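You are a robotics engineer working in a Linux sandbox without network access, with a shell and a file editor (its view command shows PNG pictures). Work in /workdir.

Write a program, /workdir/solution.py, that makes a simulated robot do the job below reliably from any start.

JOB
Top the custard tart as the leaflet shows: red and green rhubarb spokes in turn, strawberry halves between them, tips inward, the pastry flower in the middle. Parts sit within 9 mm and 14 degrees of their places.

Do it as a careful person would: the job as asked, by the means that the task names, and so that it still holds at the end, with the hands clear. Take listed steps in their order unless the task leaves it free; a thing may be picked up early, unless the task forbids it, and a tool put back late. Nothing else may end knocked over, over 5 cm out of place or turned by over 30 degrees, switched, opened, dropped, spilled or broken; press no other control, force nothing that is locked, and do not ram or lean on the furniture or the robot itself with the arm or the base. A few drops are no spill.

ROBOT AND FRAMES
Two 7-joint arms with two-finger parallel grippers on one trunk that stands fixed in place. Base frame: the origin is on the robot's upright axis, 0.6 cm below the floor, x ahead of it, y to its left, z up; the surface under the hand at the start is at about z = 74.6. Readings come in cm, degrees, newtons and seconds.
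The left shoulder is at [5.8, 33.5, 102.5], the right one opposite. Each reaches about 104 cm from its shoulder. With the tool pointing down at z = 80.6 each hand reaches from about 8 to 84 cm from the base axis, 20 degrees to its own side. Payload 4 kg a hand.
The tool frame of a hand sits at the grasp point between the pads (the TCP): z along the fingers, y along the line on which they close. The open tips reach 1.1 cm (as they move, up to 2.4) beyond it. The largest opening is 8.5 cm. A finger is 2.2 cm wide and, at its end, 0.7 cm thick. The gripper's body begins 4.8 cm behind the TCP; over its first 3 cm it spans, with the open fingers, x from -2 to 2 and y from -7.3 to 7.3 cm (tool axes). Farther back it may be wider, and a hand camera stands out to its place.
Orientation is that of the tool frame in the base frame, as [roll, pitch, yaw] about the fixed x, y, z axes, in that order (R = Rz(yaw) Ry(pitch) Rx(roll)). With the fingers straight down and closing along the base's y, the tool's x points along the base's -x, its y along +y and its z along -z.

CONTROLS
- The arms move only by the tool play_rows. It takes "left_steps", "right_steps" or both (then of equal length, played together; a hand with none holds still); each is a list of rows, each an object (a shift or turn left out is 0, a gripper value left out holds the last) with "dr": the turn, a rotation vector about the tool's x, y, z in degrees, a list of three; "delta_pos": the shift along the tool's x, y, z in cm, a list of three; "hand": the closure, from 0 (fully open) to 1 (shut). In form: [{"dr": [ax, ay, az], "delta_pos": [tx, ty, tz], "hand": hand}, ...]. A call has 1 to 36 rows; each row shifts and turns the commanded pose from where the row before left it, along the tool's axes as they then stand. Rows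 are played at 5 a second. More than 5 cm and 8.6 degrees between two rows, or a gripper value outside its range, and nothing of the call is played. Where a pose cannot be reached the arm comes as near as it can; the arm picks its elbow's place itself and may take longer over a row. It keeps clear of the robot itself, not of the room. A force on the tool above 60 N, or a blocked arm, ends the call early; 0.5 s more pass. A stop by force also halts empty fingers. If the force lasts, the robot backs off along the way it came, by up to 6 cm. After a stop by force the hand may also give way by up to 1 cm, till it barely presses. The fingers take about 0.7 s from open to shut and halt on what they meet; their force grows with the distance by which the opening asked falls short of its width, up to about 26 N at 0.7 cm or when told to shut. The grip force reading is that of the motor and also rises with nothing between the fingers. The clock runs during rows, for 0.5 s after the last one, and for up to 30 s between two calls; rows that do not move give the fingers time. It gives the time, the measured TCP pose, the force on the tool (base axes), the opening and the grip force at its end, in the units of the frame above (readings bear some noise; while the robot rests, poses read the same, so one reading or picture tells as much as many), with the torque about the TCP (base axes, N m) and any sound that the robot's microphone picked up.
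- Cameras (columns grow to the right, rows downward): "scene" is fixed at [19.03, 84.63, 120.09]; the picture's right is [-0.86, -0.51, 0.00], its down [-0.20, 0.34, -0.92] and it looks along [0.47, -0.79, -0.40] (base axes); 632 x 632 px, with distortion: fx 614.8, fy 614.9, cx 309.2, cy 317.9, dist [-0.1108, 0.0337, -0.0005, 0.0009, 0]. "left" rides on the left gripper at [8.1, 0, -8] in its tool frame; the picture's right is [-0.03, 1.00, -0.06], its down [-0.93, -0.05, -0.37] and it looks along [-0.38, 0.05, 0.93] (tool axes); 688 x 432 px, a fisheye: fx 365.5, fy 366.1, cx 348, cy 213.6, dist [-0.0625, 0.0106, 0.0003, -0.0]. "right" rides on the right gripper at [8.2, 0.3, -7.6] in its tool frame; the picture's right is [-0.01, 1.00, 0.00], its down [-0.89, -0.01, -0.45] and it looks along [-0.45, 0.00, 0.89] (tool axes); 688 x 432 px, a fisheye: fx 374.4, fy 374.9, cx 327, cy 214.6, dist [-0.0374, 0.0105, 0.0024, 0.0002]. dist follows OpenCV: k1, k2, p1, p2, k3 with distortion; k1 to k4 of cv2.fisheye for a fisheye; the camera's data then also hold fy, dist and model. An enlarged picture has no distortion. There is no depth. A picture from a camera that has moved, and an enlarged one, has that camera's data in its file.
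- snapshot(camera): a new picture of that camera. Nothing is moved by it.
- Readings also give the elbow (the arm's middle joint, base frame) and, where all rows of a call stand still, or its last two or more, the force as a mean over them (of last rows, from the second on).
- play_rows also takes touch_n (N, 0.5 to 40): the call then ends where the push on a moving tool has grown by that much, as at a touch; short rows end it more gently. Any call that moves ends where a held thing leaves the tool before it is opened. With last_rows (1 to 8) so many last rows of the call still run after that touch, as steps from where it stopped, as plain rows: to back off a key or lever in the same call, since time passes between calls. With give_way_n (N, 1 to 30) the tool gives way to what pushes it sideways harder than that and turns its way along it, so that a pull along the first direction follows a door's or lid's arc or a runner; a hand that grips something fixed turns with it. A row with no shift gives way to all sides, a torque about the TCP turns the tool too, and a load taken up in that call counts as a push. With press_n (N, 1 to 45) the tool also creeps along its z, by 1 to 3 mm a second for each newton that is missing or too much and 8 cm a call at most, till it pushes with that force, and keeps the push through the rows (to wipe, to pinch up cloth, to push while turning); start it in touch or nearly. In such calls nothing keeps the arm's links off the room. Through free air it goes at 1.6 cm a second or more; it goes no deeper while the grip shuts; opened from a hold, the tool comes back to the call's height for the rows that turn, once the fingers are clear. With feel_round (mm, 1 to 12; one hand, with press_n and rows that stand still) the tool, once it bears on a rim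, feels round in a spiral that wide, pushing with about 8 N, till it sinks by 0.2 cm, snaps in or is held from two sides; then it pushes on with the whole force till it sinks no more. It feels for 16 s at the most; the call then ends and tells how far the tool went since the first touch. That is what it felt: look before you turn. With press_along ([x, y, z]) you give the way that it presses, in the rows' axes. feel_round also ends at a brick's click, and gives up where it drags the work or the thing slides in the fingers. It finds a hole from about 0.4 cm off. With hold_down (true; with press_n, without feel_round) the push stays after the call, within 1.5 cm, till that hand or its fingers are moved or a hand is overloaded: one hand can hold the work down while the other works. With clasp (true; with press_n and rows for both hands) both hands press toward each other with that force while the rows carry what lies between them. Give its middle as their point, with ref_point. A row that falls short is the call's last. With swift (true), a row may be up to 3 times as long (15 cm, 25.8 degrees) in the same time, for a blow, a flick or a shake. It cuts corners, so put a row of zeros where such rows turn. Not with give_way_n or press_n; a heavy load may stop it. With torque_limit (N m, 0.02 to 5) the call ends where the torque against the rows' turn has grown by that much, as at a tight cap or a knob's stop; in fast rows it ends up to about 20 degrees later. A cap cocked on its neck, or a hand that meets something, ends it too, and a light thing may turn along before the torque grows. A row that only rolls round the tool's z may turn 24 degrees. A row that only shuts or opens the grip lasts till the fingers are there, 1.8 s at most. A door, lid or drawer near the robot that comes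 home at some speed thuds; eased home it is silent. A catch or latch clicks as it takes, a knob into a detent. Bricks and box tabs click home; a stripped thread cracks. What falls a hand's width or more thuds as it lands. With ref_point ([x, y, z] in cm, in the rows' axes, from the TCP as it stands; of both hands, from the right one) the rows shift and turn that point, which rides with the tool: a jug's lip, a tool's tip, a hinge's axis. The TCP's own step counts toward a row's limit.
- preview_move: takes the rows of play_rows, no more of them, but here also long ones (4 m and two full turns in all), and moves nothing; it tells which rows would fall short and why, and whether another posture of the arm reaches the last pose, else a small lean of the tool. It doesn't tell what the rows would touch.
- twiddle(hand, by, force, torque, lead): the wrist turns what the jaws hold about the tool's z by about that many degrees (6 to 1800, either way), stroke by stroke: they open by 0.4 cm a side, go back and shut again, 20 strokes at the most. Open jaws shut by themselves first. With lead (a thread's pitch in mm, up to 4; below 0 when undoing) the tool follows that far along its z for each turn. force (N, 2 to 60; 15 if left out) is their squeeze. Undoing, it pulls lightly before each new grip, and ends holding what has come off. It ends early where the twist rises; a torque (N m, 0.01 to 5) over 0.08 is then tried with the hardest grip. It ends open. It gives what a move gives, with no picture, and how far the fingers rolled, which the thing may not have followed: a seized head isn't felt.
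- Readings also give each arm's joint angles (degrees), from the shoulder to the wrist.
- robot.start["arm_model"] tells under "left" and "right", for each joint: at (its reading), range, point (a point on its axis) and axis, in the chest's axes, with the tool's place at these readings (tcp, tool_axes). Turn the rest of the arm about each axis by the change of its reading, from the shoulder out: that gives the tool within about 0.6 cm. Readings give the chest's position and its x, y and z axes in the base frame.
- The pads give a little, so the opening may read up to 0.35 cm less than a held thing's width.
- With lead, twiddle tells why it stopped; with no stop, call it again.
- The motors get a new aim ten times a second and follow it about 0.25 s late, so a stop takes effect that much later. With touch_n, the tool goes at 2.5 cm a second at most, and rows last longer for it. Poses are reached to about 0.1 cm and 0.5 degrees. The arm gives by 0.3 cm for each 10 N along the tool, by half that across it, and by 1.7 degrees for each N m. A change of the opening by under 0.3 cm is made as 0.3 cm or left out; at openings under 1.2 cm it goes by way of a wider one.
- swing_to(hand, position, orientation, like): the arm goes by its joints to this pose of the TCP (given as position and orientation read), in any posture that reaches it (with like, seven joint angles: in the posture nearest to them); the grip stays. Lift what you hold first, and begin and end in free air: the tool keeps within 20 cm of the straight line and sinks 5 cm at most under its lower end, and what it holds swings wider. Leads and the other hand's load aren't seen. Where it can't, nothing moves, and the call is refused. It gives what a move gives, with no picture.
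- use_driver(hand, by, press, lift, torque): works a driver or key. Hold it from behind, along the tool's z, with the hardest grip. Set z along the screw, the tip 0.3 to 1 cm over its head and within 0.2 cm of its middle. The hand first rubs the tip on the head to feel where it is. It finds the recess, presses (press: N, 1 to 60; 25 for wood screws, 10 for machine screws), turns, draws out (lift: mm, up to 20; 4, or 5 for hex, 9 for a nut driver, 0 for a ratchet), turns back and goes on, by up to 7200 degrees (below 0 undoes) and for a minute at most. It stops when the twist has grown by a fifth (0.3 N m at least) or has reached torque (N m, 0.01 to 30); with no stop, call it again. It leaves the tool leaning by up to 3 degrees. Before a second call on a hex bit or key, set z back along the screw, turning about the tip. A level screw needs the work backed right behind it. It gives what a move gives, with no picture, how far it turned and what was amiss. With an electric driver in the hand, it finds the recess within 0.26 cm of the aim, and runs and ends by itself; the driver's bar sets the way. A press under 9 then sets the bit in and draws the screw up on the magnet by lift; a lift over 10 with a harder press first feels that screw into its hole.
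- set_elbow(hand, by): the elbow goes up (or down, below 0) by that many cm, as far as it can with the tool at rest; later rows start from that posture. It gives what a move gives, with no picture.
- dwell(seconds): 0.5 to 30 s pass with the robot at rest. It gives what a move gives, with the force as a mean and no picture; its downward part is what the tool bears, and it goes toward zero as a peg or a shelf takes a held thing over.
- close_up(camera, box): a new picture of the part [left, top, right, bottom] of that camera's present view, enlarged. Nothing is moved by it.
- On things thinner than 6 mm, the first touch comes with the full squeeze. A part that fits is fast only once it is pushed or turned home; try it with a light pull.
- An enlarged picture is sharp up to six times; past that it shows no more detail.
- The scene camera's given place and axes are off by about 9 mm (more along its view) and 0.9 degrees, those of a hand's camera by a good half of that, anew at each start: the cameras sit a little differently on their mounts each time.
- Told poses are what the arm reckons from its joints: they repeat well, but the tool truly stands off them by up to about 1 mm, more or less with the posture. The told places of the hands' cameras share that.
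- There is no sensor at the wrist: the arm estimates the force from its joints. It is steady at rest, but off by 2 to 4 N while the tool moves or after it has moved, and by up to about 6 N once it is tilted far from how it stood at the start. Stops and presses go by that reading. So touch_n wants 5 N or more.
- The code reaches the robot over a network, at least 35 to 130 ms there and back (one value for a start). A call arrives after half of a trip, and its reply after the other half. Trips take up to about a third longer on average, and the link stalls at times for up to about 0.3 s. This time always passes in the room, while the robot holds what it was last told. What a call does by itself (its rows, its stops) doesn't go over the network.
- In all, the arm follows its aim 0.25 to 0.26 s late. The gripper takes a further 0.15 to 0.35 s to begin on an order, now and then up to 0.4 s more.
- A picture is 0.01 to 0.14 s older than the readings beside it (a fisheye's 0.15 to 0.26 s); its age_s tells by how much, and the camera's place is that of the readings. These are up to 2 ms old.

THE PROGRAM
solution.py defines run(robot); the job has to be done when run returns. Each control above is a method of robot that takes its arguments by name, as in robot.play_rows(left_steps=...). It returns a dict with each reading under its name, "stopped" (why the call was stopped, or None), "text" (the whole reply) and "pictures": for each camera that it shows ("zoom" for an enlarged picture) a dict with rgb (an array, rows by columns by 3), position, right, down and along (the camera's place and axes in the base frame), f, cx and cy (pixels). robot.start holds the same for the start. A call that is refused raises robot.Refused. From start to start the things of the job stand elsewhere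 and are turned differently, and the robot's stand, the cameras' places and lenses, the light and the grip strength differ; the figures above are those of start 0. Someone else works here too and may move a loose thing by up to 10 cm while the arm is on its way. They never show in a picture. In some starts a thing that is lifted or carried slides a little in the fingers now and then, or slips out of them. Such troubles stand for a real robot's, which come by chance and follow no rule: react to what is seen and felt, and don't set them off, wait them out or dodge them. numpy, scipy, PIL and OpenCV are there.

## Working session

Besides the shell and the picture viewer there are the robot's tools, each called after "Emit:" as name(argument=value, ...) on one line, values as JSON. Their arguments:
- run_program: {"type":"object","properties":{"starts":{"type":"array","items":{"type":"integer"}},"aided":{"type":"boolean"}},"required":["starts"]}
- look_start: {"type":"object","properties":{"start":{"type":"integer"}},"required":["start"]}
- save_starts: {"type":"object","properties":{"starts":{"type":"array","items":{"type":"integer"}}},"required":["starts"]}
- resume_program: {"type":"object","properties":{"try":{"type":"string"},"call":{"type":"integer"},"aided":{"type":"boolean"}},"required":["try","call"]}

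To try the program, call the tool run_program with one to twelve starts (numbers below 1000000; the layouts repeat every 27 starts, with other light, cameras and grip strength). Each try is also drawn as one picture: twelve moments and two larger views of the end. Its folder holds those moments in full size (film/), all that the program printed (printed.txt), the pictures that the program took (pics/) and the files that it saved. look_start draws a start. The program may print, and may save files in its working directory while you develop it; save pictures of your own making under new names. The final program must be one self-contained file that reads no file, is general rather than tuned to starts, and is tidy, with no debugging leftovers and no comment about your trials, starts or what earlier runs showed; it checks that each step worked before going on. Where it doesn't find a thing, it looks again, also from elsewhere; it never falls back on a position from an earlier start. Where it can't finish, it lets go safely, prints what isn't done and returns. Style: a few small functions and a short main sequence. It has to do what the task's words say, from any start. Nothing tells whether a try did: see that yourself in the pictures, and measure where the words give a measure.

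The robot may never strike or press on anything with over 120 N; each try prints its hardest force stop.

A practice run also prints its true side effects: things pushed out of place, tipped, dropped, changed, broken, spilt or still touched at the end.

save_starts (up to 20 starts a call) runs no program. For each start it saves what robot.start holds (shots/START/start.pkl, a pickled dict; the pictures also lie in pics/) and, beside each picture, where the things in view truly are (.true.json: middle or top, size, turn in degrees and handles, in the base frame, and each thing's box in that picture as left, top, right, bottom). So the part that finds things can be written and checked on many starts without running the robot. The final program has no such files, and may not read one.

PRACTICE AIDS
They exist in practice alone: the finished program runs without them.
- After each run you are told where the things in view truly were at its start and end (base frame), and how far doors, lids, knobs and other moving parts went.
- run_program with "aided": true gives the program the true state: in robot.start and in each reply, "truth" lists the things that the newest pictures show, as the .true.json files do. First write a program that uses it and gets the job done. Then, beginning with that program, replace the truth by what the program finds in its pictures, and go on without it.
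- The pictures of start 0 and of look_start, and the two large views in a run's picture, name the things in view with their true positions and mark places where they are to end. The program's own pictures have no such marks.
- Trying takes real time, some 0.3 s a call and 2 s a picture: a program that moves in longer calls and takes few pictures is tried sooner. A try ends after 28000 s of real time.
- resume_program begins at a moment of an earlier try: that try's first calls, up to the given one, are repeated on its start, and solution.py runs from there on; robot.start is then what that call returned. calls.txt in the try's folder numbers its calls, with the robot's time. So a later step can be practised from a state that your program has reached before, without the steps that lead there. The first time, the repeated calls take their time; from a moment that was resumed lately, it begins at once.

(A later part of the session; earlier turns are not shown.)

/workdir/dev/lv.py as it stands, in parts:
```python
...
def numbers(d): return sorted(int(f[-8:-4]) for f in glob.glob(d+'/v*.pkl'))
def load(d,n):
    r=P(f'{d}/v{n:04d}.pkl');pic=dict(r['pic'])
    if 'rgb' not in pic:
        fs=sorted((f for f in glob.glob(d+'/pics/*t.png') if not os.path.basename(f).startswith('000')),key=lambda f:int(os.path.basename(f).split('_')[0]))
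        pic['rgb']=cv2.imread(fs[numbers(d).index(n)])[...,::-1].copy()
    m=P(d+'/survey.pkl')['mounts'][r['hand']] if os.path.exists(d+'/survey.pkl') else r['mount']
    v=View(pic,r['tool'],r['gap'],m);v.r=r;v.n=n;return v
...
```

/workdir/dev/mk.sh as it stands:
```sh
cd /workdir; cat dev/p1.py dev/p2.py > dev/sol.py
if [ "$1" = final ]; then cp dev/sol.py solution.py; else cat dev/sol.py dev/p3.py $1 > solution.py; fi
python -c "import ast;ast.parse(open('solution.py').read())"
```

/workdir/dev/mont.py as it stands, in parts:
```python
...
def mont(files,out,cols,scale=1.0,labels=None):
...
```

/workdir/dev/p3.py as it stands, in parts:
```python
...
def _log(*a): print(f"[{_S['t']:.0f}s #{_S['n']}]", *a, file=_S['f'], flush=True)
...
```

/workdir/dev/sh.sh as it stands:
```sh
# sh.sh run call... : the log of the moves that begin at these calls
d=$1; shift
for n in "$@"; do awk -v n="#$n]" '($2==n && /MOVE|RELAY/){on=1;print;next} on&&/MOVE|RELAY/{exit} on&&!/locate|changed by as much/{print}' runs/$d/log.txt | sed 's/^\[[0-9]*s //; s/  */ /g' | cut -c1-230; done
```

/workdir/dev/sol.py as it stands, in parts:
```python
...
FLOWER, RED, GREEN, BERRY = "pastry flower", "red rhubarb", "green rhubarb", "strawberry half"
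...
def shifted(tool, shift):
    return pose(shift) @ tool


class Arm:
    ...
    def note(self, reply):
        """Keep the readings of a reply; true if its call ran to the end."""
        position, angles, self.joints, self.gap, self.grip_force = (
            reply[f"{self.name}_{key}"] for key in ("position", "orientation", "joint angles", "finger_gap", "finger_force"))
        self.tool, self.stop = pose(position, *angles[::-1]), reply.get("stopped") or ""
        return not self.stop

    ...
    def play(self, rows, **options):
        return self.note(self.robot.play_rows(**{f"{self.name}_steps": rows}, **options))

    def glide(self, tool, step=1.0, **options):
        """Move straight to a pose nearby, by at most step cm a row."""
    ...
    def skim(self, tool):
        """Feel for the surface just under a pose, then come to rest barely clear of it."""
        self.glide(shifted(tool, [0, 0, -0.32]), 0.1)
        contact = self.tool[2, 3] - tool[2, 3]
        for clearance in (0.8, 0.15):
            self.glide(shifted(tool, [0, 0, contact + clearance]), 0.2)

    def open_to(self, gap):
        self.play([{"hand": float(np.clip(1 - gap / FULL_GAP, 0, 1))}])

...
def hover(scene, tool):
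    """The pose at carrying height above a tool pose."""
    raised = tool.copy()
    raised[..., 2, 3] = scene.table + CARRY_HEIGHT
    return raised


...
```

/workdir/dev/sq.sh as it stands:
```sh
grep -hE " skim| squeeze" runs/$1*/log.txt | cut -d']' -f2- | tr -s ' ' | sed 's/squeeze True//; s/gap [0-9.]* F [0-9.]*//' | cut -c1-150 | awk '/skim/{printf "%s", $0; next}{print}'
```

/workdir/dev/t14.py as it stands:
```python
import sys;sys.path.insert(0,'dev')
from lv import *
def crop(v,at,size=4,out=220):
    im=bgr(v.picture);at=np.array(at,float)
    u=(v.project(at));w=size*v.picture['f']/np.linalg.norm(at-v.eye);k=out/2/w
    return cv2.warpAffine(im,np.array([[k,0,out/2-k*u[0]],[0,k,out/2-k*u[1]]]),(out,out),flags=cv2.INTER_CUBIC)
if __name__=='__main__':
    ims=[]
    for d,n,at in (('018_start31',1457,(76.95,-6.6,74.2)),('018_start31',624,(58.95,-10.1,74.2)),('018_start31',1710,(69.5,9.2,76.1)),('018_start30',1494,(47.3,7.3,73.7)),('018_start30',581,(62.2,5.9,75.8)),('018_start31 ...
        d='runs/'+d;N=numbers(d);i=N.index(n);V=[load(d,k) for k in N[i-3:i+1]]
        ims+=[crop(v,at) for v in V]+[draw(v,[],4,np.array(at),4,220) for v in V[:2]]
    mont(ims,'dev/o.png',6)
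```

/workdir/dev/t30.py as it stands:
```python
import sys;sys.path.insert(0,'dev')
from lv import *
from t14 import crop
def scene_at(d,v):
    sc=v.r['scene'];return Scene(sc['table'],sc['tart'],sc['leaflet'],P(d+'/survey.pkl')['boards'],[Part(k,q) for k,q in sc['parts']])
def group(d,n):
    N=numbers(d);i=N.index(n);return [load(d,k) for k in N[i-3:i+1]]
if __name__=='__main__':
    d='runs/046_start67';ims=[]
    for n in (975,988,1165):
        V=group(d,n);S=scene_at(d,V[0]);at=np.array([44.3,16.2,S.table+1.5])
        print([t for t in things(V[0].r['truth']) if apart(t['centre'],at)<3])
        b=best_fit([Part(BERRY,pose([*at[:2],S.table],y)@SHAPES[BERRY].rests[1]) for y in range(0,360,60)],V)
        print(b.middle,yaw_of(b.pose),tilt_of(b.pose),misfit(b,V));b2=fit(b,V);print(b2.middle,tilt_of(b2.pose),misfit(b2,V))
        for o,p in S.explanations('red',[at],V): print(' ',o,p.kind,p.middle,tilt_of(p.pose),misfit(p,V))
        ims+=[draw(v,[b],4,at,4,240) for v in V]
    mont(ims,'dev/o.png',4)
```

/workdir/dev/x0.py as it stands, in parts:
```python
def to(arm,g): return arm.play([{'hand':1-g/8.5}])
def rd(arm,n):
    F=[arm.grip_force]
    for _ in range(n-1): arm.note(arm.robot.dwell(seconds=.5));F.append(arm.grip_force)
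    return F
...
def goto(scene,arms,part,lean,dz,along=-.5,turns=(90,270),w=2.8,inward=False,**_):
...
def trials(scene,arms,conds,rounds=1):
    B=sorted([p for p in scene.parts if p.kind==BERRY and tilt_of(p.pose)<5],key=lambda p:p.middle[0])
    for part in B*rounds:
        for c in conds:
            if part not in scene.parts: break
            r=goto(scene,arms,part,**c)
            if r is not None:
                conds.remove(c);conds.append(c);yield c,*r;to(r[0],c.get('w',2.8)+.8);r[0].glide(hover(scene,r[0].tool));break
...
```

```bash
cd /workdir && for s in 67 77 56; do echo == $s; sh dev/sq.sh 046_start$s | grep -v " 1.8  " | head -11; done
```

```text
== 67
  4.6  4.23>3.68/11.4
  5.8  5.80>5.79/0.3 5.71>5.76/0.7 5.70>5.76/0.7 5.68>5.73/1.0 5.67>5.76/0.5 5.68>5.79/0.3 5.70>5.73/1.6
 skim [-0.21 0.55 -0.08]  2.8  2.74>2.72/0.6 2.66>2.69/1.1 2.63>2.72/0.5 2.65>2.69/1.6
 skim [-0.21 0.47 -0.15]  2.8  2.63>2.69/1.3
 skim [-0.2 0.51 -0.1 ]  2.8  2.69>2.69/0.3 2.63>2.69/0.3 2.60>2.59/1.2
 skim [-0.2 0.48 -0.06]  2.8  3.10>3.12/0.3 2.65>2.64/0.7 2.58>2.59/1.5
 skim [-0.22 0.5 -0.07]  2.8  2.63>2.64/1.2
 skim [-0.22 0.46 -0.07]  2.8  2.96>2.91/0.3 2.66>2.69/0.5 2.63>2.69/1.1 2.61>2.64/1.1 2.58>2.64/2.3
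 skim [-0.18 0.55 -0.12]  2.8  2.66>2.69/1.0 2.63>2.69/0.6 2.61>2.64/1.1 2.58>2.64/2.0
 skim [-0.21 0.5 -0.08]  2.8  2.77>2.72/0.3 2.66>2.69/1.1 2.63>2.64/1.8
  2.8  2.66>2.69/0.7 2.63>2.69/0.7 2.61>2.69/0.4 2.60>2.64/1.4
== 77
  4.6  4.61>4.64/0.7 4.25>4.31/0.7 4.23>4.16/2.9
 skim [-0.18 0.41 0.02]  2.8  2.65>2.64/1.2
 skim [-0.19 0.45 -0.02]  2.8  2.69>2.68/0.4 2.62>2.64/0.3 2.58>2.68/0.5 2.60>2.64/1.2
 skim [-0.2 0.47 -0.03]  2.8  2.66>2.68/0.6 2.62>2.72/0.5 2.65>2.64/1.3
 skim [-0.19 0.38 0.02]  2.8  2.69>2.68/1.0 2.62>2.64/1.4
 skim [-0.16 0.48 -0.01]  2.8  2.58>2.60/0.6 2.54>2.64/0.6 2.56>2.60/1.0 2.54>2.64/0.8 2.55>2.60/0.9 2.54>2.64/0.7 2.56>2.60/0.9 2.54>2.64/0.4 2.56>2.64/0.6 2.55>2.60/0.8 2.5
 skim [-0.18 0.46 -0.08]  2.8  2.73>2.72/0.7 2.66>2.68/0.8 2.62>2.28/12.1
 skim [-0.14 0.46 -0.01]  2.8  2.66>2.68/1.1 2.62>2.68/1.5
 skim [-0.17 0.48 -0.03]  2.8  2.35>2.39/0.8 2.33>2.43/0.6 2.35>2.36/1.1 2.30>2.36/1.3
 squeeze False 4.6  4.54>4.60/0.4 4.50>4.52/0.7 4.14>3.91/0.3 4.21>4.24/0.5 3.85>3.72/0.5
 skim [-0.38 0.43 -0.2 ]  3.371236262053383  3.30>3.36/0.5 3.28>3.33/1.0 3.27>3.36/0.6 3.28>3.33/0.8 3.27>3.36/0.7 3.28>3.36/0.7 3.27>3.33/0.9 3.16>3.15/0.3 3.09>3.15/1.0 3.0
== 56
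  4.6 
  5.8  5.79>5.79/1.0 5.73>5.76/0.6 5.70>5.79/1.0 5.71>5.76/1.6
  5.8  6.34>6.37/0.3 5.98>6.08/0.9 6.00>6.00/0.5 5.91>5.97/0.4 5.88>5.93/0.3 5.75>5.79/0.7 5.73>5.79/0.7 5.71>5.76/1.6
 skim [-0.19 0.54 -0.08]  2.8  2.73>2.72/0.8 2.66>2.68/1.3
 skim [-0.2 0.41 0. ]  2.8  2.62>2.64/1.4
 skim [-0.17 0.58 -0.09]  2.8  2.66>2.68/1.3
 skim [-0.2 0.48 -0.08]  2.8  2.69>2.72/0.5 2.66>2.72/0.3 2.65>2.68/1.0 2.62>2.68/0.6 2.60>2.64/1.2
 skim [-0.2 0.5 -0.06]  2.8  2.69>2.68/1.1 2.62>2.64/1.5
 skim [-0.21 0.48 -0.12]  2.8  2.66>2.68/0.6 2.62>2.72/0.8 2.63>2.68/1.1 2.65>2.72/0.3 2.63>2.68/1.1 2.62>2.72/0.9 2.65>2.72/0.5 2.63>2.68/0.6 2.62>2.72/0.6 2.65>2.72/0.7 2.6
 skim [-0.2 0.4 -0.03]  2.8  3.63>3.69/0.3 2.69>2.72/0.6 2.65>2.64/1.4
 skim [-0.16 0.5 -0.08]  3.007911332891993  2.62>2.64/1.5
```

```bash
cd /workdir && export OMP_NUM_THREADS=1 && sh dev/sh.sh 046_start58 $(grep -E "MOVE" runs/046_start58/log.txt | awk '{gsub(/[#\]]/,"",$2); if($2<931) n=$2} END{print n}'); awk '$2=="#820]"{on=1} $2=="#1084]"{exit} on&&!/locate|changed by as much/' runs/046_start77/log.txt | sed 's/^\[[0-9]*s //; s/  */ /g' | cut -c1-200
```

```text
#1117] MOVE right str c9.4 w3.007911332891993 part [ 56.99 -19.14 73.46] y-155 t0 pick [ 57.44 -18.96 76.14] y175 t14 drop [61.63 -5.53 78.14] y24 t14 0.8s
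#1121] confirm 1 str shift [0.03 0.05] y-1 mis 0.043 vs-true [ 0.02 0.02 -0. ] y0 T0
#1123] lower None err [-0.02 0.07 -0.06] gap 3.76 F 0.1
#1126] skim [-0.19 0.5 -0.02]
#1154] squeeze True 3.007911332891993 gap 2.9 F 1.6 4.00>3.96/0.3 2.91>2.90/1.6
#1159] rim 1 [66.92 1.49] [ 0.24 -0. ] q0.23
#1161] lower None err [ 0.13 -0.03 0.24] gap 2.9 F 1.3
#1166] confirm 1 str shift [-0.16 0.06] y0 mis 0.039 vs-true [-0.02 -0.09 -0. ] y3 T0
#1180] rim 4 [66.73 1.43] [-0.27 -0.17] q0.40
#1180] confirm 4 gre shift [ 0.25 -0.05] y0 mis 0.058 vs-true [ 0.01 -0.01 -0.04] y-0 T0
#1180] confirm 4 red shift [-0.09 0.39] y-2 mis 0.044 vs-true [ 0.06 0.01 -0.04] y-0 T0
#1180] confirm 4 gre shift [ 0.21 -0.4 ] y-1 mis 0.069 vs-true [ 0.06 -0.02 -0.04] y-1 T0
#1181] END open 0 max [0.5 6.89] fail 2 real 1935
#820] confirm 1 str shift [ 0.01 -0.15] y-3 mis 0.047 vs-true [ 0.04 -0.27 -0.01] y-4 T0
#820] MOVE right str c4.0 w2.8 part [ 58.2 -33.75 74.25] y-27 t0 pick [ 57.49 -33.39 76.75] y-27 t0 drop [52.37 -2.76 77.95] y24 t0 2.5s
#824] confirm 1 str shift [ 0.02 -0.01] y1 mis 0.018 vs-true [-0.09 -0.06 -0.01] y3 T0
#826] lower None err [0.11 0.04 0.01] gap 3.59 F 0.2
#829] skim [-0.18 0.46 -0.08]
#859] squeeze True 2.8 gap 2.28 F 12.1 2.73>2.72/0.7 2.66>2.68/0.8 2.62>2.28/12.1
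#860] NOTE play_rows stopped in row 3 (right hand): the held thing left the tool
#866] PICK FAILED
#880] NEW str [ 58.18 -33.86 74.25] y-27 t0 0 0.089 vs-true [-0.12 -0.06 -0.01] y1 T1
#880] MOVE right str c4.0 w2.8 part [ 70.84 -21.23 74.25] y-28 t0 pick [ 70.14 -20.85 76.75] y-28 t0 drop [52.37 -2.76 77.95] y24 t0 2.5s
#884] confirm 1 str shift [-0.04 -0.04] y1 mis 0.021 vs-true [ 7. -14.67 -1.21] y-140 T0
#886] lower None err [ 0.03 -0.03 0.04] gap 3.59 F 0.0
#889] skim [-0.14 0.46 -0.01]
#911] squeeze True 2.8 gap 2.68 F 1.5 2.66>2.68/1.1 2.62>2.68/1.5
#916] rim 1 [60.79 0.95] [0.25 0.05] q0.32
#918] lower None err [ 0.03 -0.01 0.02] gap 2.68 F 1.9
#923] confirm 1 str shift [-0.09 -0.08] y7 mis 0.047 vs-true [-4.6 4.09 -0.01] y-40 T0
#923] MOVE right str c4.6 w2.8 part [ 58.18 -33.86 74.25] y-27 t0 pick [ 57.47 -33.5 76.75] y153 t0 drop [63.72 9.26 77.95] y69 t0 1.6s
#927] LOST 1 str shift [-0.02 0.01] y2 mis 0.093 vs-true [-0.14 -0.05 -0.01] y3 T1
#927] PICK FAILED
#941] NEW str [ 58.21 -33.85 74.25] y-26 t0 0 0.085 vs-true [-0.1 -0.05 -0.01] y2 T1
#941] MOVE right str c7.6 w2.8 part [ 58.21 -33.85 74.25] y-26 t0 pick [ 57.49 -33.49 76.75] y154 t0 drop [63.72 9.26 77.95] y69 t0 1.6s
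#945] LOST 1 str shift [-0.1 -0.02] y4 mis 0.099 vs-true [-0.2 -0.06 -0.01] y6 T1
#947] lower None err [ 0.03 -0.01 -0.03] gap 3.59 F 0.1
#950] skim [-0.17 0.48 -0.03]
#1000] squeeze True 2.8 gap 2.36 F 1.3 2.35>2.39/0.8 2.33>2.43/0.6 2.35>2.36/1.1 2.30>2.36/1.3
#1005] rim 1 [60.63 0.87] [ 0.09 -0.03] q0.44
#1007] lower None err [-0.05 -0. -0.01] gap 2.36 F 1.0
#1012] confirm 1 str shift [ 0.02 -0.05] y-11 mis 0.133 vs-true [ 0.06 0.07 -0.01] y-8 T1
#1012] MOVE left str c13.5 w2.8 part [63.46 8.47 75.45] y-122 t0 pick [64.3 9.82 78.19] y-122 t28 drop [64.01 10.01 78.19] y-111 t28 1.4s
#1018] LOST 1 str shift [-0.18 0.05] y7 mis 0.160 vs-true [-0.13 0.12 -0.01] y-1 T1
#1018] PICK FAILED
#1032] confirm 4 gre shift [-0.35 -0.17] y-4 mis 0.081 vs-true [-0.11 -0.03 -0.05] y-0 T0
#1032] confirm 4 red shift [-0.38 -0.04] y6 mis 0.042 vs-true [-0.06 0.05 -0.05] y1 T0
#1032] NEW str [63.44 8.48 75.56] y-119 t56 56 0.062 vs-true [-0.5 0.36 -0.23] y-5 T1
#1032] MOVE left pas c4.7 w4.6 part [60.47 0.9 75.45] y-18 t0 pick [60.47 0.9 77.74] y-176 t0 drop [60.54 0.9 77.74] y-111 t0 2.3s
#1036] confirm 1 pas shift [0.07 0.03] y-4 mis 0.009 
#1041] lower 78.16 err [-0.01 -0.03 0.45] gap 5.43 F 0.6
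#1048] squeeze False 4.6 gap 3.72 F 0.5 4.54>4.60/0.4 4.50>4.52/0.7 4.14>3.91/0.3 4.21>4.24/0.5 3.85>3.72/0.5
#1051] PICK FAILED
#1065] rim 4 [60.5 0.89] [-0.1 -0.11] q0.40
#1065] NEW pas [60.61 0.99 75.45] y7 t0 0 0.039 
#1065] RELAY right str c18.1 w3.371236262053384 part [ 52. -15.63 74.07] y170 t29 pick [ 52.22 -15.61 76.14] y107 t28 drop [41.03 0.02 75.96] y120 t56 2.9s
#1070] LOST 1 str shift [0.05 1.07] y6 mis 0.019 vs-true [-0.03 0.19 0.12] y4 T19
#1070] PICK FAILED
```

```bash
cd /workdir && export OMP_NUM_THREADS=1 && grep -B6 -A3 "12\.7" runs/046_start58/log.txt | sed 's/^\[[0-9]*s //; s/  */ /g' | cut -c1-200 | tail -12; cat > dev/t31.py <<'E'
from t30 import *
d='runs/046_start77';ims=[]
for n,at in ((880,(58.3,-33.8,75)),(1032,(63.9,8.1,75.8))):
    V=group(d,n);at=np.array(at)
    ims+=[crop(v,at,3.5,240) for v in V]
ims+=[crop(load(d,n),at,3.5,240) for n,at in ((824,(58.3,-33.8,75)),(927,(58.3,-33.8,75)),(1012,(63.9,8.1,75.8)),(1018,(63.9,8.1,75.8)))]
mont(ims,'dev/o.png',4)
E
python dev/t31.py
```

```text
#926] lower None err [0.01 0. 0.11] gap 2.64 F 2.1
#931] confirm 1 str shift [0.08 0.1 ] y-2 mis 0.032 vs-true [-0. 0.23 -0. ] y2 T0
#931] MOVE right str c5.6 w2.8 part [ 82.76 -20.61 74.26] y0 t0 pick [ 81.43 -20.62 76.96] y0 t14 drop [57.32 -0.07 78.16] y9 t14 2.4s
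#937] confirm 1 str shift [ 0.02 -0.01] y2 mis 0.031 vs-true [-2.83 4.98 0.8 ] y41 T0
#939] lower None err [-0.02 0.02 -0.05] gap 3.6 F 0.1
#942] skim [-0.17 0.49 0.05]
#984] squeeze True 2.8 gap 2.57 F 12.7 2.63>2.61/0.3 2.55>2.57/1.0 2.51>2.57/12.7
#985] NOTE play_rows stopped in row 3 (right hand): the held thing left the tool
#991] PICK FAILED
#1005] locate (array([ 80.68, -20.6 ]),) 17 0.5s
```

View /workdir/dev/o.png

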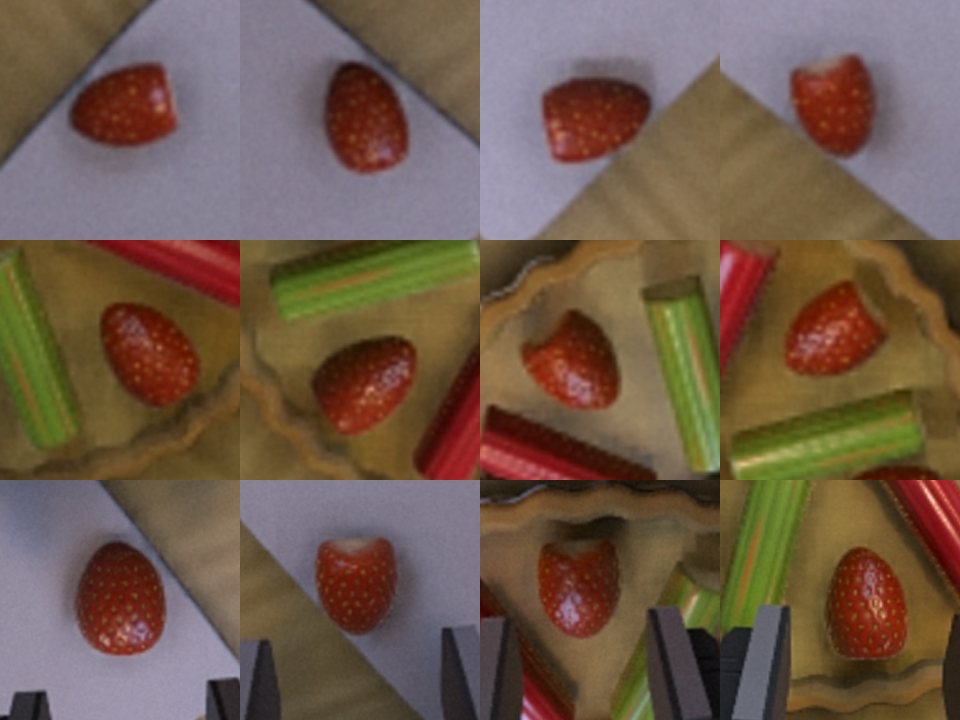

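```bash
cd /workdir && export OMP_NUM_THREADS=1; grep -h "squeeze .* 4.6 " runs/04[01]*/log.txt | cut -d']' -f2- | cut -c1-160; cat > dev/t32.py <<'E'
from t30 import *
ims=[]
for s in (55,58,63,67):
    d=f'runs/046_start{s}';N=numbers(d)
    n=[int(l.split()[1][1:-1]) for l in open(d+'/log.txt') if ' rim 4' in l][-1]
    V=group(d,n);S=scene_at(d,V[0]);ims+=[crop(v,S.tart[:3,3]+[0,0,.5],4,240) for v in V[:2]]
mont(ims,'dev/o.png',4)
E
python dev/t32.py
```

```text
  squeeze True 4.6 gap 3.78 F 8.6 4.58>4.64/0.5 4.56>4.56/0.7 4.50>3.78/8.6
  squeeze True 4.6 gap 4.44 F 2.0 4.64>4.64/0.3 4.58>4.64/0.5 4.49>4.47/0.8 4.41>4.44/2.0
  squeeze True 4.6 gap 3.96 F 9.7 4.57>4.56/0.6 4.50>4.52/0.7 4.46>3.96/9.7
  squeeze True 4.6 gap 4.2 F 1.5 4.66>4.65/0.6 4.59>4.65/0.5 4.58>4.55/0.7 4.49>4.48/0.7 4.42>4.41/1.1 4.35>4.41/0.6 4.33>4.30/0.9 4.60>4.58/0.7 4.24>4.30/0.3 4
  squeeze True 4.6 gap 3.79 F 8.4 4.64>4.63/1.0 4.55>4.56/0.6 4.50>3.79/8.4
  squeeze True 4.6 gap 4.33 F 1.3 4.45>4.47/0.8 4.41>4.33/1.3
  squeeze True 4.6 gap 4.43 F 8.0 5.47>5.48/0.4 5.09>5.08/0.4 5.38>5.40/0.5 5.00>5.00/0.6 4.94>5.00/0.3 5.21>5.21/0.4 5.21>5.25/1.0 4.83>4.83/0.3 4.58>4.56/0.4 
  squeeze True 4.6 gap 4.41 F 1.8 4.58>4.64/0.4 4.56>4.56/0.3 4.50>4.51/0.9 4.45>4.41/1.8
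```

View /workdir/dev/o.png

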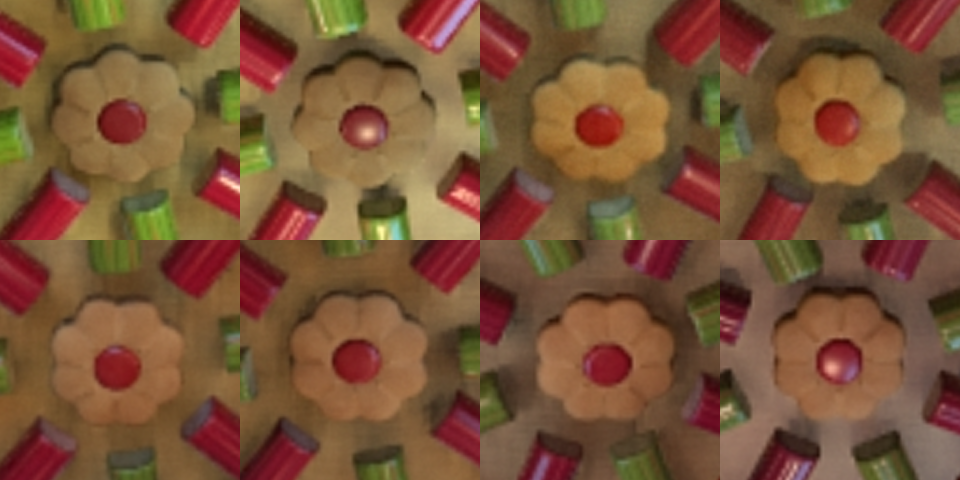

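```bash
cd /workdir && export OMP_NUM_THREADS=1 && cat > dev/x4.py <<'E'
def feels(arm,level):
    F=[arm.grip_force]
    while abs(np.mean(F)-level)<0.45/len(F)**.5 and len(F)<6:
        arm.note(arm.robot.dwell(seconds=.5));F.append(arm.grip_force)
    return np.mean(F)
def sq(arm,width,level):
    step=.06;L=[]
    while (f:=feels(arm,level))<level and arm.gap>width-.8:
        if f>.25: L.append(f'{arm.gap:.2f}/{f:.1f}')
        gap=arm.gap;arm.open_to(gap+.3);arm.open_to(gap-step);step=.06 if arm.gap<gap else step+.015
    return L+[f'{arm.gap:.2f}/{f:.1f}']
def carry2(arm):
    t=arm.tool;a=arm.glide(shifted(t,[0,0,.5]),.25);a&=arm.glide(shifted(t,[0,0,1.0]));f0=np.mean(rd(arm,2))
    a&=arm.play([{'delta_pos':[s*.5,0,0],'dr':[0,0,s*4]} for s in (1,-1,-1,1)*4])
    arm.note(arm.robot.dwell(seconds=12));f=np.mean(rd(arm,3));arm.glide(shifted(t,[0,0,.05]),.3);return f"{'' if a else 'SLIP'}c{f0:.1f},{f:.1f}"
def top_tart(scene,arms):
    fl=[p for p in scene.parts if p.kind==FLOWER][0]
    for k in range(2):
        r=goto(scene,arms,fl,0,0,0,np.arange(22.5,360,45),4.6)
        if r:
            arm,tool=r
            for rep in range(4):
                to(arm,5.4);to(arm,4.85)
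                if k: L=sq(arm,4.6,.3);arm.open_to(arm.gap-.33);L.append(f'deep{arm.gap:.2f}/{arm.grip_force:.1f}')
                else: L=sq(arm,4.6,.45)
                _log('X fl',*L,carry2(arm))
            to(arm,5.4);arm.glide(hover(scene,arm.tool))
    for c,arm,tool in trials(scene,arms,[dict(lean=l,along=a,dz=0,inward=True) for l,a in ((21,-.8),(0,-.5),(28,-.8),(-14,-.5),(14,-1.1),(14,-.5),(7,-.5),(14,-.8))]):
        for rep in range(4):
            to(arm,3.6);arm.skim(tool);to(arm,2.9+.025*rep)
            L=sq(arm,2.8,.6);s=carry2(arm);_log('X be',c['lean'],c['along'],*L,s)
            if arm.gap<2.45 or 'SLIP' in s: break
E
cat dev/x0.py dev/x4.py > dev/xx.py; sh dev/mk.sh dev/xx.py
```

```text
(no output)
```

Emit:
run_program(starts=[67,77,58,56,52], aided=true)

```text
start 67: the program ran to its end; ended at 1670 s after 871 calls; force stops 0; side effects: none; picture: runs/047_start67/film.png
truly, at the start (base frame, cm): custard tart middle [64.5, 16.4, 74.5], turned -65.0 degrees; red rhubarb stick middle [59.4, 36.9, 74.6], turned 91.0 degrees; green rhubarb stick middle [66.9, 48.1, 74.6], turned 35.0 degrees; red rhubarb stick middle [69.9, 43.1, 74.6], turned 60.0 degrees; green rhubarb stick middle [64.5, 33.7, 74.6], turned -169.0 degrees; red rhubarb stick middle [77.5, 41.0, 73.8], turned -87.0 degrees; green rhubarb stick middle [54.1, 27.8, 73.8], turned 10.0 degrees; red rhubarb stick middle [75.6, 50.4, 74.6], turned 32.0 degrees; green rhubarb stick middle [54.9, 44.7, 74.6], turned 130.0 degrees; strawberry half middle [59.6, -8.5, 74.7], turned -156.0 degrees; strawberry half middle [72.8, -17.5, 74.7], turned 3.0 degrees; strawberry half middle [58.2, -11.8, 74.7], turned -176.0 degrees; strawberry half middle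 [63.7, -3.7, 74.7], turned -21.0 degrees; strawberry half middle [72.3, -10.1, 74.7], turned 113.0 degrees; strawberry half middle [73.3, -1.5, 74.7], turned 100.0 degrees; strawberry half middle [54.2, -1.1, 73.9], turned 91.0 degrees
truly, at the end (base frame, cm): custard tart middle [64.5, 16.4, 74.5], turned -65.0 degrees; red rhubarb stick middle [59.4, 36.9, 74.6], turned 91.0 degrees; green rhubarb stick middle [66.9, 48.1, 74.6], turned 35.0 degrees; red rhubarb stick middle [69.9, 43.1, 74.6], turned 60.0 degrees; green rhubarb stick middle [64.5, 33.7, 74.6], turned -169.0 degrees; red rhubarb stick middle [77.5, 41.0, 73.8], turned -87.0 degrees; green rhubarb stick middle [54.1, 27.8, 73.8], turned 10.0 degrees; red rhubarb stick middle [75.6, 50.4, 74.6], turned 32.0 degrees; green rhubarb stick middle [54.9, 44.7, 74.6], turned 130.0 degrees; strawberry half middle [59.5, -8.5, 74.7], turned -156.0 degrees; strawberry half middle [73.0, -17.5, 74.7], turned -2.0 degrees; strawberry half middle [58.2, -11.7, 74.7], turned -176.0 degrees; strawberry half middle [63.8, -3.7, 74.7], turned -22.0 degrees; strawberry half middle [72.2, -10.1, 74.7], turned 114.0 degrees; strawberry half middle [73.2, -1.4, 74.7], turned 100.0 degrees; strawberry half middle [54.2, -1.2, 73.9], turned 89.0 degrees
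The tart is topped.

start 77: the program ran to its end; ended at 2065 s after 1159 calls; force stops 0; side effects: none; picture: runs/047_start77/film.png
truly, at the start (base frame, cm): custard tart middle [60.6, 0.9, 74.8], turned -70.0 degrees; red rhubarb stick middle [60.0, 31.6, 75.0], turned -63.0 degrees; green rhubarb stick middle [65.3, 19.6, 75.0], turned 35.0 degrees; red rhubarb stick middle [66.9, 27.1, 75.0], turned -80.0 degrees; green rhubarb stick middle [58.1, 16.0, 74.2], turned 163.0 degrees; red rhubarb stick middle [75.6, 31.6, 75.0], turned 0.0 degrees; green rhubarb stick middle [81.2, 35.4, 74.6], turned 43.0 degrees; red rhubarb stick middle [56.0, 27.2, 75.0], turned -91.0 degrees; green rhubarb stick middle [76.2, 21.1, 75.0], turned 107.0 degrees; strawberry half middle [57.1, -21.6, 75.0], turned 129.0 degrees; strawberry half middle [52.6, -23.6, 75.0], turned 93.0 degrees; strawberry half middle [52.0, -15.3, 74.8], turned 168.0 degrees; strawberry half middle [53.1, -28.3, 75.0], turned 174.0 degrees; strawberry half middle [62.3, -26.3, 75.0], turned -80.0 degrees; strawberry half middle [58.3, -33.7, 75.0], turned -29.0 degrees; strawberry half middle [72.7, -15.8, 75.0], turned 138.0 degrees
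truly, at the end (base frame, cm): custard tart middle [60.6, 0.9, 74.8], turned -70.0 degrees; red rhubarb stick middle [60.0, 31.6, 75.0], turned -63.0 degrees; green rhubarb stick middle [65.3, 19.6, 75.0], turned 35.0 degrees; red rhubarb stick middle [66.9, 27.1, 75.0], turned -80.0 degrees; green rhubarb stick middle [58.1, 16.0, 74.2], turned 163.0 degrees; red rhubarb stick middle [75.6, 31.6, 75.0], turned 0.0 degrees; green rhubarb stick middle [81.2, 35.4, 74.6], turned 43.0 degrees; red rhubarb stick middle [56.0, 27.2, 75.0], turned -91.0 degrees; green rhubarb stick middle [76.2, 21.1, 75.0], turned 107.0 degrees; strawberry half middle [57.1, -21.6, 75.0], turned 128.0 degrees; strawberry half middle [52.4, -23.5, 75.0], turned 93.0 degrees; strawberry half middle [52.0, -14.0, 74.2], turned 177.0 degrees; strawberry half middle [53.1, -28.3, 75.0], turned 173.0 degrees; strawberry half middle [62.2, -26.3, 75.0], turned -80.0 degrees; strawberry half middle [58.1, -33.7, 75.0], turned -28.0 degrees; strawberry half middle [72.7, -15.9, 75.0], turned 137.0 degrees
The tart is topped.

start 58: the program ran to its end; ended at 2136 s after 1278 calls; force stops 0; side effects: none; picture: runs/047_start58/film.png
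truly, at the start (base frame, cm): custard tart middle [66.7, 1.5, 74.8], turned -76.0 degrees; red rhubarb stick middle [73.9, 22.7, 75.0], turned -162.0 degrees; green rhubarb stick middle [56.8, 15.0, 75.0], turned 33.0 degrees; red rhubarb stick middle [56.3, 29.9, 75.0], turned 166.0 degrees; green rhubarb stick middle [74.4, 29.1, 75.0], turned 171.0 degrees; red rhubarb stick middle [62.3, 20.3, 75.0], turned 119.0 degrees; green rhubarb stick middle [49.0, 23.1, 74.3], turned -78.0 degrees; red rhubarb stick middle [74.0, 38.9, 74.8], turned -108.0 degrees; green rhubarb stick middle [68.3, 19.6, 75.0], turned 100.0 degrees; strawberry half middle [61.9, -15.3, 75.0], turned -146.0 degrees; strawberry half middle [59.9, -24.9, 75.0], turned 93.0 degrees; strawberry half middle [63.2, -27.8, 75.0], turned 80.0 degrees; strawberry half middle [57.0, -19.1, 74.2], turned -157.0 degrees; strawberry half middle [85.6, -25.6, 74.2], turned -39.0 degrees; strawberry half middle [73.2, -22.2, 75.0], turned 99.0 degrees; strawberry half middle [64.6, -21.0, 75.0], turned 173.0 degrees
truly, at the end (base frame, cm): custard tart middle [66.7, 1.5, 74.8], turned -76.0 degrees; red rhubarb stick middle [73.9, 22.7, 75.0], turned -162.0 degrees; green rhubarb stick middle [56.8, 15.0, 75.0], turned 33.0 degrees; red rhubarb stick middle [56.3, 29.9, 75.0], turned 166.0 degrees; green rhubarb stick middle [74.4, 29.1, 75.0], turned 171.0 degrees; red rhubarb stick middle [62.3, 20.3, 75.0], turned 119.0 degrees; green rhubarb stick middle [49.0, 23.1, 74.3], turned -78.0 degrees; red rhubarb stick middle [74.0, 38.9, 74.8], turned -108.0 degrees; green rhubarb stick middle [68.3, 19.6, 75.0], turned 100.0 degrees; strawberry half middle [62.0, -15.2, 75.0], turned -144.0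 degrees; strawberry half middle [59.8, -24.8, 75.0], turned 91.0 degrees; strawberry half middle [63.2, -27.8, 75.0], turned 78.0 degrees; strawberry half middle [57.0, -19.1, 74.2], turned -157.0 degrees; strawberry half middle [85.6, -25.6, 74.2], turned -39.0 degrees; strawberry half middle [73.2, -22.2, 75.0], turned 100.0 degrees; strawberry half middle [64.7, -21.1, 75.0], turned 172.0 degrees
The tart is topped.

start 56: the program ran to its end; ended at 2038 s after 1162 calls; force stops 0; side effects: none; picture: runs/047_start56/film.png
truly, at the start (base frame, cm): custard tart middle [66.2, 2.7, 74.7], turned -92.0 degrees; red rhubarb stick middle [72.2, 20.4, 74.9], turned 93.0 degrees; green rhubarb stick middle [63.9, 32.5, 74.9], turned -67.0 degrees; red rhubarb stick middle [50.2, 26.3, 74.1], turned 77.0 degrees; green rhubarb stick middle [66.5, 21.4, 74.9], turned 102.0 degrees; red rhubarb stick middle [69.2, 26.5, 74.9], turned -16.0 degrees; green rhubarb stick middle [59.4, 38.9, 74.4], turned -13.0 degrees; red rhubarb stick middle [73.7, 39.4, 74.5], turned 133.0 degrees; green rhubarb stick middle [55.3, 29.6, 74.9], turned 42.0 degrees; strawberry half middle [74.5, -18.2, 74.9], turned 114.0 degrees; strawberry half middle [52.4, -15.7, 74.1], turned -36.0 degrees; strawberry half middle [58.7, -27.1, 74.9], turned 145.0 degrees; strawberry half middle [60.3, -21.1, 74.9], turned -60.0 degrees; strawberry half middle [79.3, -19.3, 74.9], turned 41.0 degrees; strawberry half middle [58.8, -16.6, 74.9], turned 24.0 degrees; strawberry half middle [66.7, -14.2, 74.9], turned -103.0 degrees
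truly, at the end (base frame, cm): custard tart middle [66.2, 2.7, 74.7], turned -92.0 degrees; red rhubarb stick middle [72.2, 20.4, 74.9], turned 93.0 degrees; green rhubarb stick middle [63.9, 32.5, 74.9], turned -67.0 degrees; red rhubarb stick middle [50.2, 26.3, 74.1], turned 77.0 degrees; green rhubarb stick middle [66.5, 21.4, 74.9], turned 102.0 degrees; red rhubarb stick middle [69.2, 26.5, 74.9], turned -16.0 degrees; green rhubarb stick middle [59.4, 38.9, 74.4], turned -13.0 degrees; red rhubarb stick middle [73.7, 39.4, 74.5], turned 133.0 degrees; green rhubarb stick middle [55.3, 29.6, 74.9], turned 42.0 degrees; strawberry half middle [74.4, -18.2, 74.9], turned 112.0 degrees; strawberry half middle [52.4, -15.8, 74.1], turned -38.0 degrees; strawberry half middle [58.6, -27.0, 74.9], turned 146.0 degrees; strawberry half middle [60.4, -21.3, 74.9], turned -62.0 degrees; strawberry half middle [79.3, -19.3, 74.9], turned 41.0 degrees; strawberry half middle [58.8, -16.6, 74.9], turned 23.0 degrees; strawberry half middle [66.7, -14.2, 74.9], turned -103.0 degrees
The tart is topped.

start 52: the program ran to its end; ended at 2134 s after 1202 calls; force stops 0; side effects: tart flower broken; picture: runs/047_start52/film.png
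truly, at the start (base frame, cm): custard tart middle [65.0, 0.3, 76.1], turned -104.0 degrees; red rhubarb stick middle [56.6, 24.3, 76.3], turned 86.0 degrees; green rhubarb stick middle [53.2, 27.0, 76.3], turned 82.0 degrees; red rhubarb stick middle [61.6, 29.0, 76.3], turned 16.0 degrees; green rhubarb stick middle [54.6, 19.4, 76.3], turned -20.0 degrees; red rhubarb stick middle [68.5, 24.4, 76.3], turned 149.0 degrees; green rhubarb stick middle [62.8, 17.1, 76.3], turned -124.0 degrees; red rhubarb stick middle [76.6, 29.3, 76.3], turned -167.0 degrees; green rhubarb stick middle [71.2, 16.4, 76.3], turned 129.0 degrees; strawberry half middle [61.0, -17.0, 76.3], turned 152.0 degrees; strawberry half middle [54.2, -19.9, 75.5], turned 30.0 degrees; strawberry half middle [82.5, -20.2, 76.3], turned 83.0 degrees; strawberry half middle [69.6, -22.3, 76.3], turned -33.0 degrees; strawberry half middle [63.5, -21.2, 76.3], turned 144.0 degrees; strawberry half middle [65.5, -30.5, 76.3], turned 19.0 degrees; strawberry half middle [77.1, -21.1, 76.3], turned 14.0 degrees
truly, at the end (base frame, cm): custard tart middle [65.0, 0.3, 76.1], turned -104.0 degrees; red rhubarb stick middle [56.6, 24.3, 76.3], turned 86.0 degrees; green rhubarb stick middle [53.2, 27.0, 76.3], turned 82.0 degrees; red rhubarb stick middle [61.6, 29.0, 76.3], turned 16.0 degrees; green rhubarb stick middle [54.6, 19.4, 76.3], turned -20.0 degrees; red rhubarb stick middle [68.5, 24.4, 76.3], turned 149.0 degrees; green rhubarb stick middle [62.8, 17.1, 76.3], turned -124.0 degrees; red rhubarb stick middle [76.6, 29.3, 76.3], turned -167.0 degrees; green rhubarb stick middle [71.2, 16.4, 76.3], turned 129.0 degrees; strawberry half middle [60.9, -16.9, 76.3], turned 150.0 degrees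; strawberry half middle [54.3, -20.0, 75.5], turned 30.0 degrees; strawberry half middle [82.5, -20.2, 76.3], turned 83.0 degrees; strawberry half middle [69.7, -22.4, 76.3], turned -34.0 degrees; strawberry half middle [63.2, -21.0, 76.3], turned 129.0 degrees; strawberry half middle [65.5, -30.4, 76.3], turned 18.0 degrees; strawberry half middle [77.4, -21.2, 76.3], turned 13.0 degrees
The tart is topped.
```

```bash
cd /workdir; for s in 67 77 56 58 52; do echo == $s; grep " X fl" runs/047_start$s/log.txt | cut -d' ' -f5- | tr '\n' ';'; echo; grep " X be" runs/047_start$s/log.txt | awk '{k=$5" "$6; if(k!=p){printf "\n%s: ",k; p=k}; printf "%s%s %s; ", (NF>8? "("NF-8")":""), $(NF-1), $NF}'; echo; done
```

```text
== 67


21 -0.8: 2.64/0.9 c1.4,1.4; (1)2.69/1.1 c0.4,0.9; 2.69/1.3 c1.1,1.2; 2.69/1.1 c0.9,1.0; 
0 -0.5: 2.72/0.7 c0.6,0.5; 2.69/1.1 c1.1,1.4; 2.72/0.7 c0.5,0.8; 2.72/0.6 c0.5,0.6; 
-14 -0.5: (1)2.69/0.9 c0.8,1.1; 2.69/0.7 c0.7,0.3; (2)2.69/0.9 c1.3,1.3; 2.69/0.7 c0.3,0.3; 
28 -0.8: 2.69/1.1 c1.1,1.1; (2)2.64/1.2 c1.1,0.8; 2.69/0.6 c0.6,0.7; (1)2.64/1.2 c1.2,1.2; 
7 -0.5: (2)2.64/1.1 c0.8,1.2; 2.69/1.2 c0.9,0.8; (1)2.69/1.4 c1.0,1.1; (1)2.64/1.3 c0.1,0.1; 
14 -1.1: 2.69/1.1 c0.9,0.5; 2.72/0.6 c0.7,1.1; 2.72/0.6 c0.5,0.8; 2.69/1.1 c0.8,1.2; 
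21 -0.8: 2.64/1.2 c0.6,0.7; 2.69/0.8 c0.4,0.5; 2.64/1.5 c0.8,1.4; 2.64/0.7 c0.6,0.3; 
== 77
4.64/0.8 c0.4,0.3;4.60/0.5 c0.6,0.3;4.64/0.4 4.64/0.4 4.56/0.5 c0.3,0.1;4.67/0.4 4.60/0.6 c0.2,0.3;4.64/0.3 deep4.24/2.8 c1.2,1.5;4.56/0.6 deep4.52/0.0 c1.9,1.5;4.60/0.3 deep5.07/0.1 SLIPc1.4,1.1;4.64/0.3 deep4.16/17.2 SLIPc0.9,0.7;

21 -0.8: 2.64/1.1 c1.1,0.6; 2.68/0.7 c0.7,0.6; (1)2.68/1.0 c1.0,0.8; (1)2.64/1.2 c1.1,1.3; 
0 -0.5: 2.68/1.1 c1.1,1.0; 2.72/0.8 c1.2,0.7; 2.68/0.7 c0.9,0.6; 2.72/1.0 c0.9,0.9; 
28 -0.8: 2.68/0.6 c0.8,0.8; (1)2.64/1.0 c0.9,0.6; 2.64/1.1 c1.2,1.0; 2.68/0.9 c0.8,1.1; 
-14 -0.5: 2.68/1.5 c1.3,0.8; (1)2.68/1.1 c1.4,1.4; 2.68/0.6 c0.6,0.4; (2)2.68/1.0 c0.9,0.9; 
14 -1.1: 2.72/1.3 c0.9,0.7; (1)2.68/1.3 c0.7,0.9; (1)2.68/1.1 c0.9,0.9; 2.72/0.7 c0.8,0.5; 
14 -0.5: 2.64/0.9 c0.8,0.9; (2)2.64/1.0 c0.9,0.8; 2.68/0.8 c0.5,0.5; 2.64/0.9 c0.8,1.1; 
7 -0.5: 2.68/1.1 c0.3,0.7; 2.72/1.1 c0.6,0.3; 2.64/1.3 c0.7,0.9; 2.68/0.8 c0.7,0.6; 
== 56
4.64/0.4 4.67/0.3 4.67/0.4 3.95/9.5 SLIPc0.2,0.5;4.60/0.8 c0.3,0.2;4.64/0.5 c0.6,0.1;4.64/0.5 c0.6,0.4;4.64/0.7 deep4.28/2.0 c1.6,1.6;4.64/0.4 deep4.35/0.8 c0.9,1.1;4.56/0.4 deep4.20/3.2 c2.1,2.0;4.56/0.6 deep4.41/2.7 SLIPc0.1,0.0;

21 -0.8: (1)2.64/1.5 c1.6,1.1; (1)2.68/0.7 c0.9,0.8; 2.64/0.9 c0.8,0.9; 2.68/1.1 c1.0,0.8; 
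0 -0.5: (2)2.68/1.2 c1.3,1.3; 2.72/1.4 c1.0,1.2; (1)2.68/0.8 c0.8,1.1; (2)2.68/1.0 c1.2,1.4; 
28 -0.8: (2)2.64/0.9 c0.8,0.6; 2.68/0.7 c0.9,1.0; (1)2.68/1.0 c1.0,0.9; (1)2.64/1.2 c1.2,1.3; 
-14 -0.5: (1)2.68/0.7 c0.9,1.0; (1)2.64/1.2 c1.4,1.2; 2.68/0.9 c0.3,0.8; 2.64/1.2 c0.9,0.9; 
14 -1.1: (1)2.68/1.3 c0.8,1.0; 2.72/1.3 c1.1,0.9; 2.72/0.8 c0.8,0.5; 2.68/0.9 c0.8,0.8; 
14 -0.5: 2.64/1.5 c0.6,0.8; 2.64/1.4 c0.3,0.6; 2.68/0.7 c0.9,0.5; 2.72/0.7 c0.3,0.7; 
-14 -0.5: 2.68/1.1 c0.8,1.3; 2.68/0.9 c0.4,0.8; 2.64/1.8 c0.8,1.4; 2.68/0.9 c0.6,0.5; 
== 58
4.65/0.4 4.55/0.4 3.76/7.9 SLIPc0.4,0.4;4.59/0.3 3.76/10.7 SLIPc0.1,0.1;4.59/0.9 c0.4,0.5;4.52/0.7 c0.5,0.7;4.52/0.5 deep4.29/0.9 c1.3,0.9;4.55/0.6 deep4.19/1.6 c1.1,0.0;3.76/0.0 deep3.43/0.1 c0.0,0.1;3.73/0.1 deep3.43/0.0 c0.1,0.0;

21 -0.8: 2.67/1.1 c0.7,0.9; (1)2.64/2.0 c1.6,1.4; 2.67/0.9 c1.5,1.1; 2.67/0.7 c0.5,0.7; 
0 -0.5: 2.71/0.7 c0.8,0.5; 2.71/0.8 c0.9,0.7; 2.67/1.2 c1.5,1.5; 2.67/1.6 c0.8,1.0; 
28 -0.8: 2.71/0.7 c0.7,0.7; 2.64/1.4 c1.2,1.2; (1)2.64/1.3 c2.1,1.9; 2.67/1.2 c1.1,0.9; 
-14 -0.5: 2.67/1.7 c0.7,0.6; 2.67/0.7 c0.3,0.7; (2)2.67/2.2 c2.0,1.7; 2.67/0.9 c0.8,0.7; 
14 -1.1: (1)2.71/0.7 c0.7,0.8; 2.67/1.2 c0.8,1.3; 2.67/1.1 c1.2,1.2; 2.71/1.1 c0.8,0.8; 
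-14 -0.5: (1)2.67/1.3 c1.2,1.6; 2.67/1.0 c1.6,1.1; 2.67/0.6 c0.2,0.3; (1)2.64/1.6 c1.6,1.5; 
== 52
4.64/0.4 4.64/0.4 4.56/0.6 c0.4,0.3;4.64/0.3 4.51/1.0 c0.7,0.5;4.51/0.7 c0.6,0.4;4.64/0.4 4.64/0.3 3.84/11.9 SLIPc0.5,0.6;4.56/0.4 deep4.28/0.1 c0.4,0.3;4.43/0.8 deep3.99/2.8 c2.4,2.1;4.41/0.4 deep3.97/3.2 c2.5,2.3;4.37/0.3 deep4.07/0.0 c0.7,0.5;

21 -0.8: 2.69/1.3 c1.2,1.1; (1)2.65/1.5 c2.0,1.5; 2.69/1.1 c0.7,0.9; 2.69/1.1 c1.1,1.1; 
0 -0.5: (1)2.69/1.2 c1.4,1.6; 2.69/1.2 c1.1,1.3; 2.73/1.0 c0.6,0.5; 2.73/0.7 c0.6,0.8; 
28 -0.8: 2.65/1.1 c0.7,1.3; 2.69/1.1 c0.5,0.9; 2.69/0.8 c0.5,0.9; (2)2.69/1.8 c1.3,1.3; 
-14 -0.5: 2.69/0.7 c0.9,1.1; (1)2.65/1.3 c0.1,0.1; 2.69/1.2 c0.9,0.1; 2.60/1.3 c1.6,1.5; 
14 -1.1: 2.73/1.1 c0.8,0.7; (1)2.69/1.4 c1.2,1.4; 2.73/1.0 c1.1,0.9; 2.73/0.8 c1.0,1.2; 
14 -0.5: 2.65/1.1 c0.7,0.7; 2.69/0.9 c0.6,0.5; 2.69/0.9 c1.2,0.9; 2.65/1.5 c1.4,1.6; 
0 -0.5: (1)2.69/1.3 c1.3,1.4; 2.73/0.9 c0.9,0.7; 2.73/0.7 c0.7,0.5; (2)2.69/1.6 c1.3,1.5; 
```

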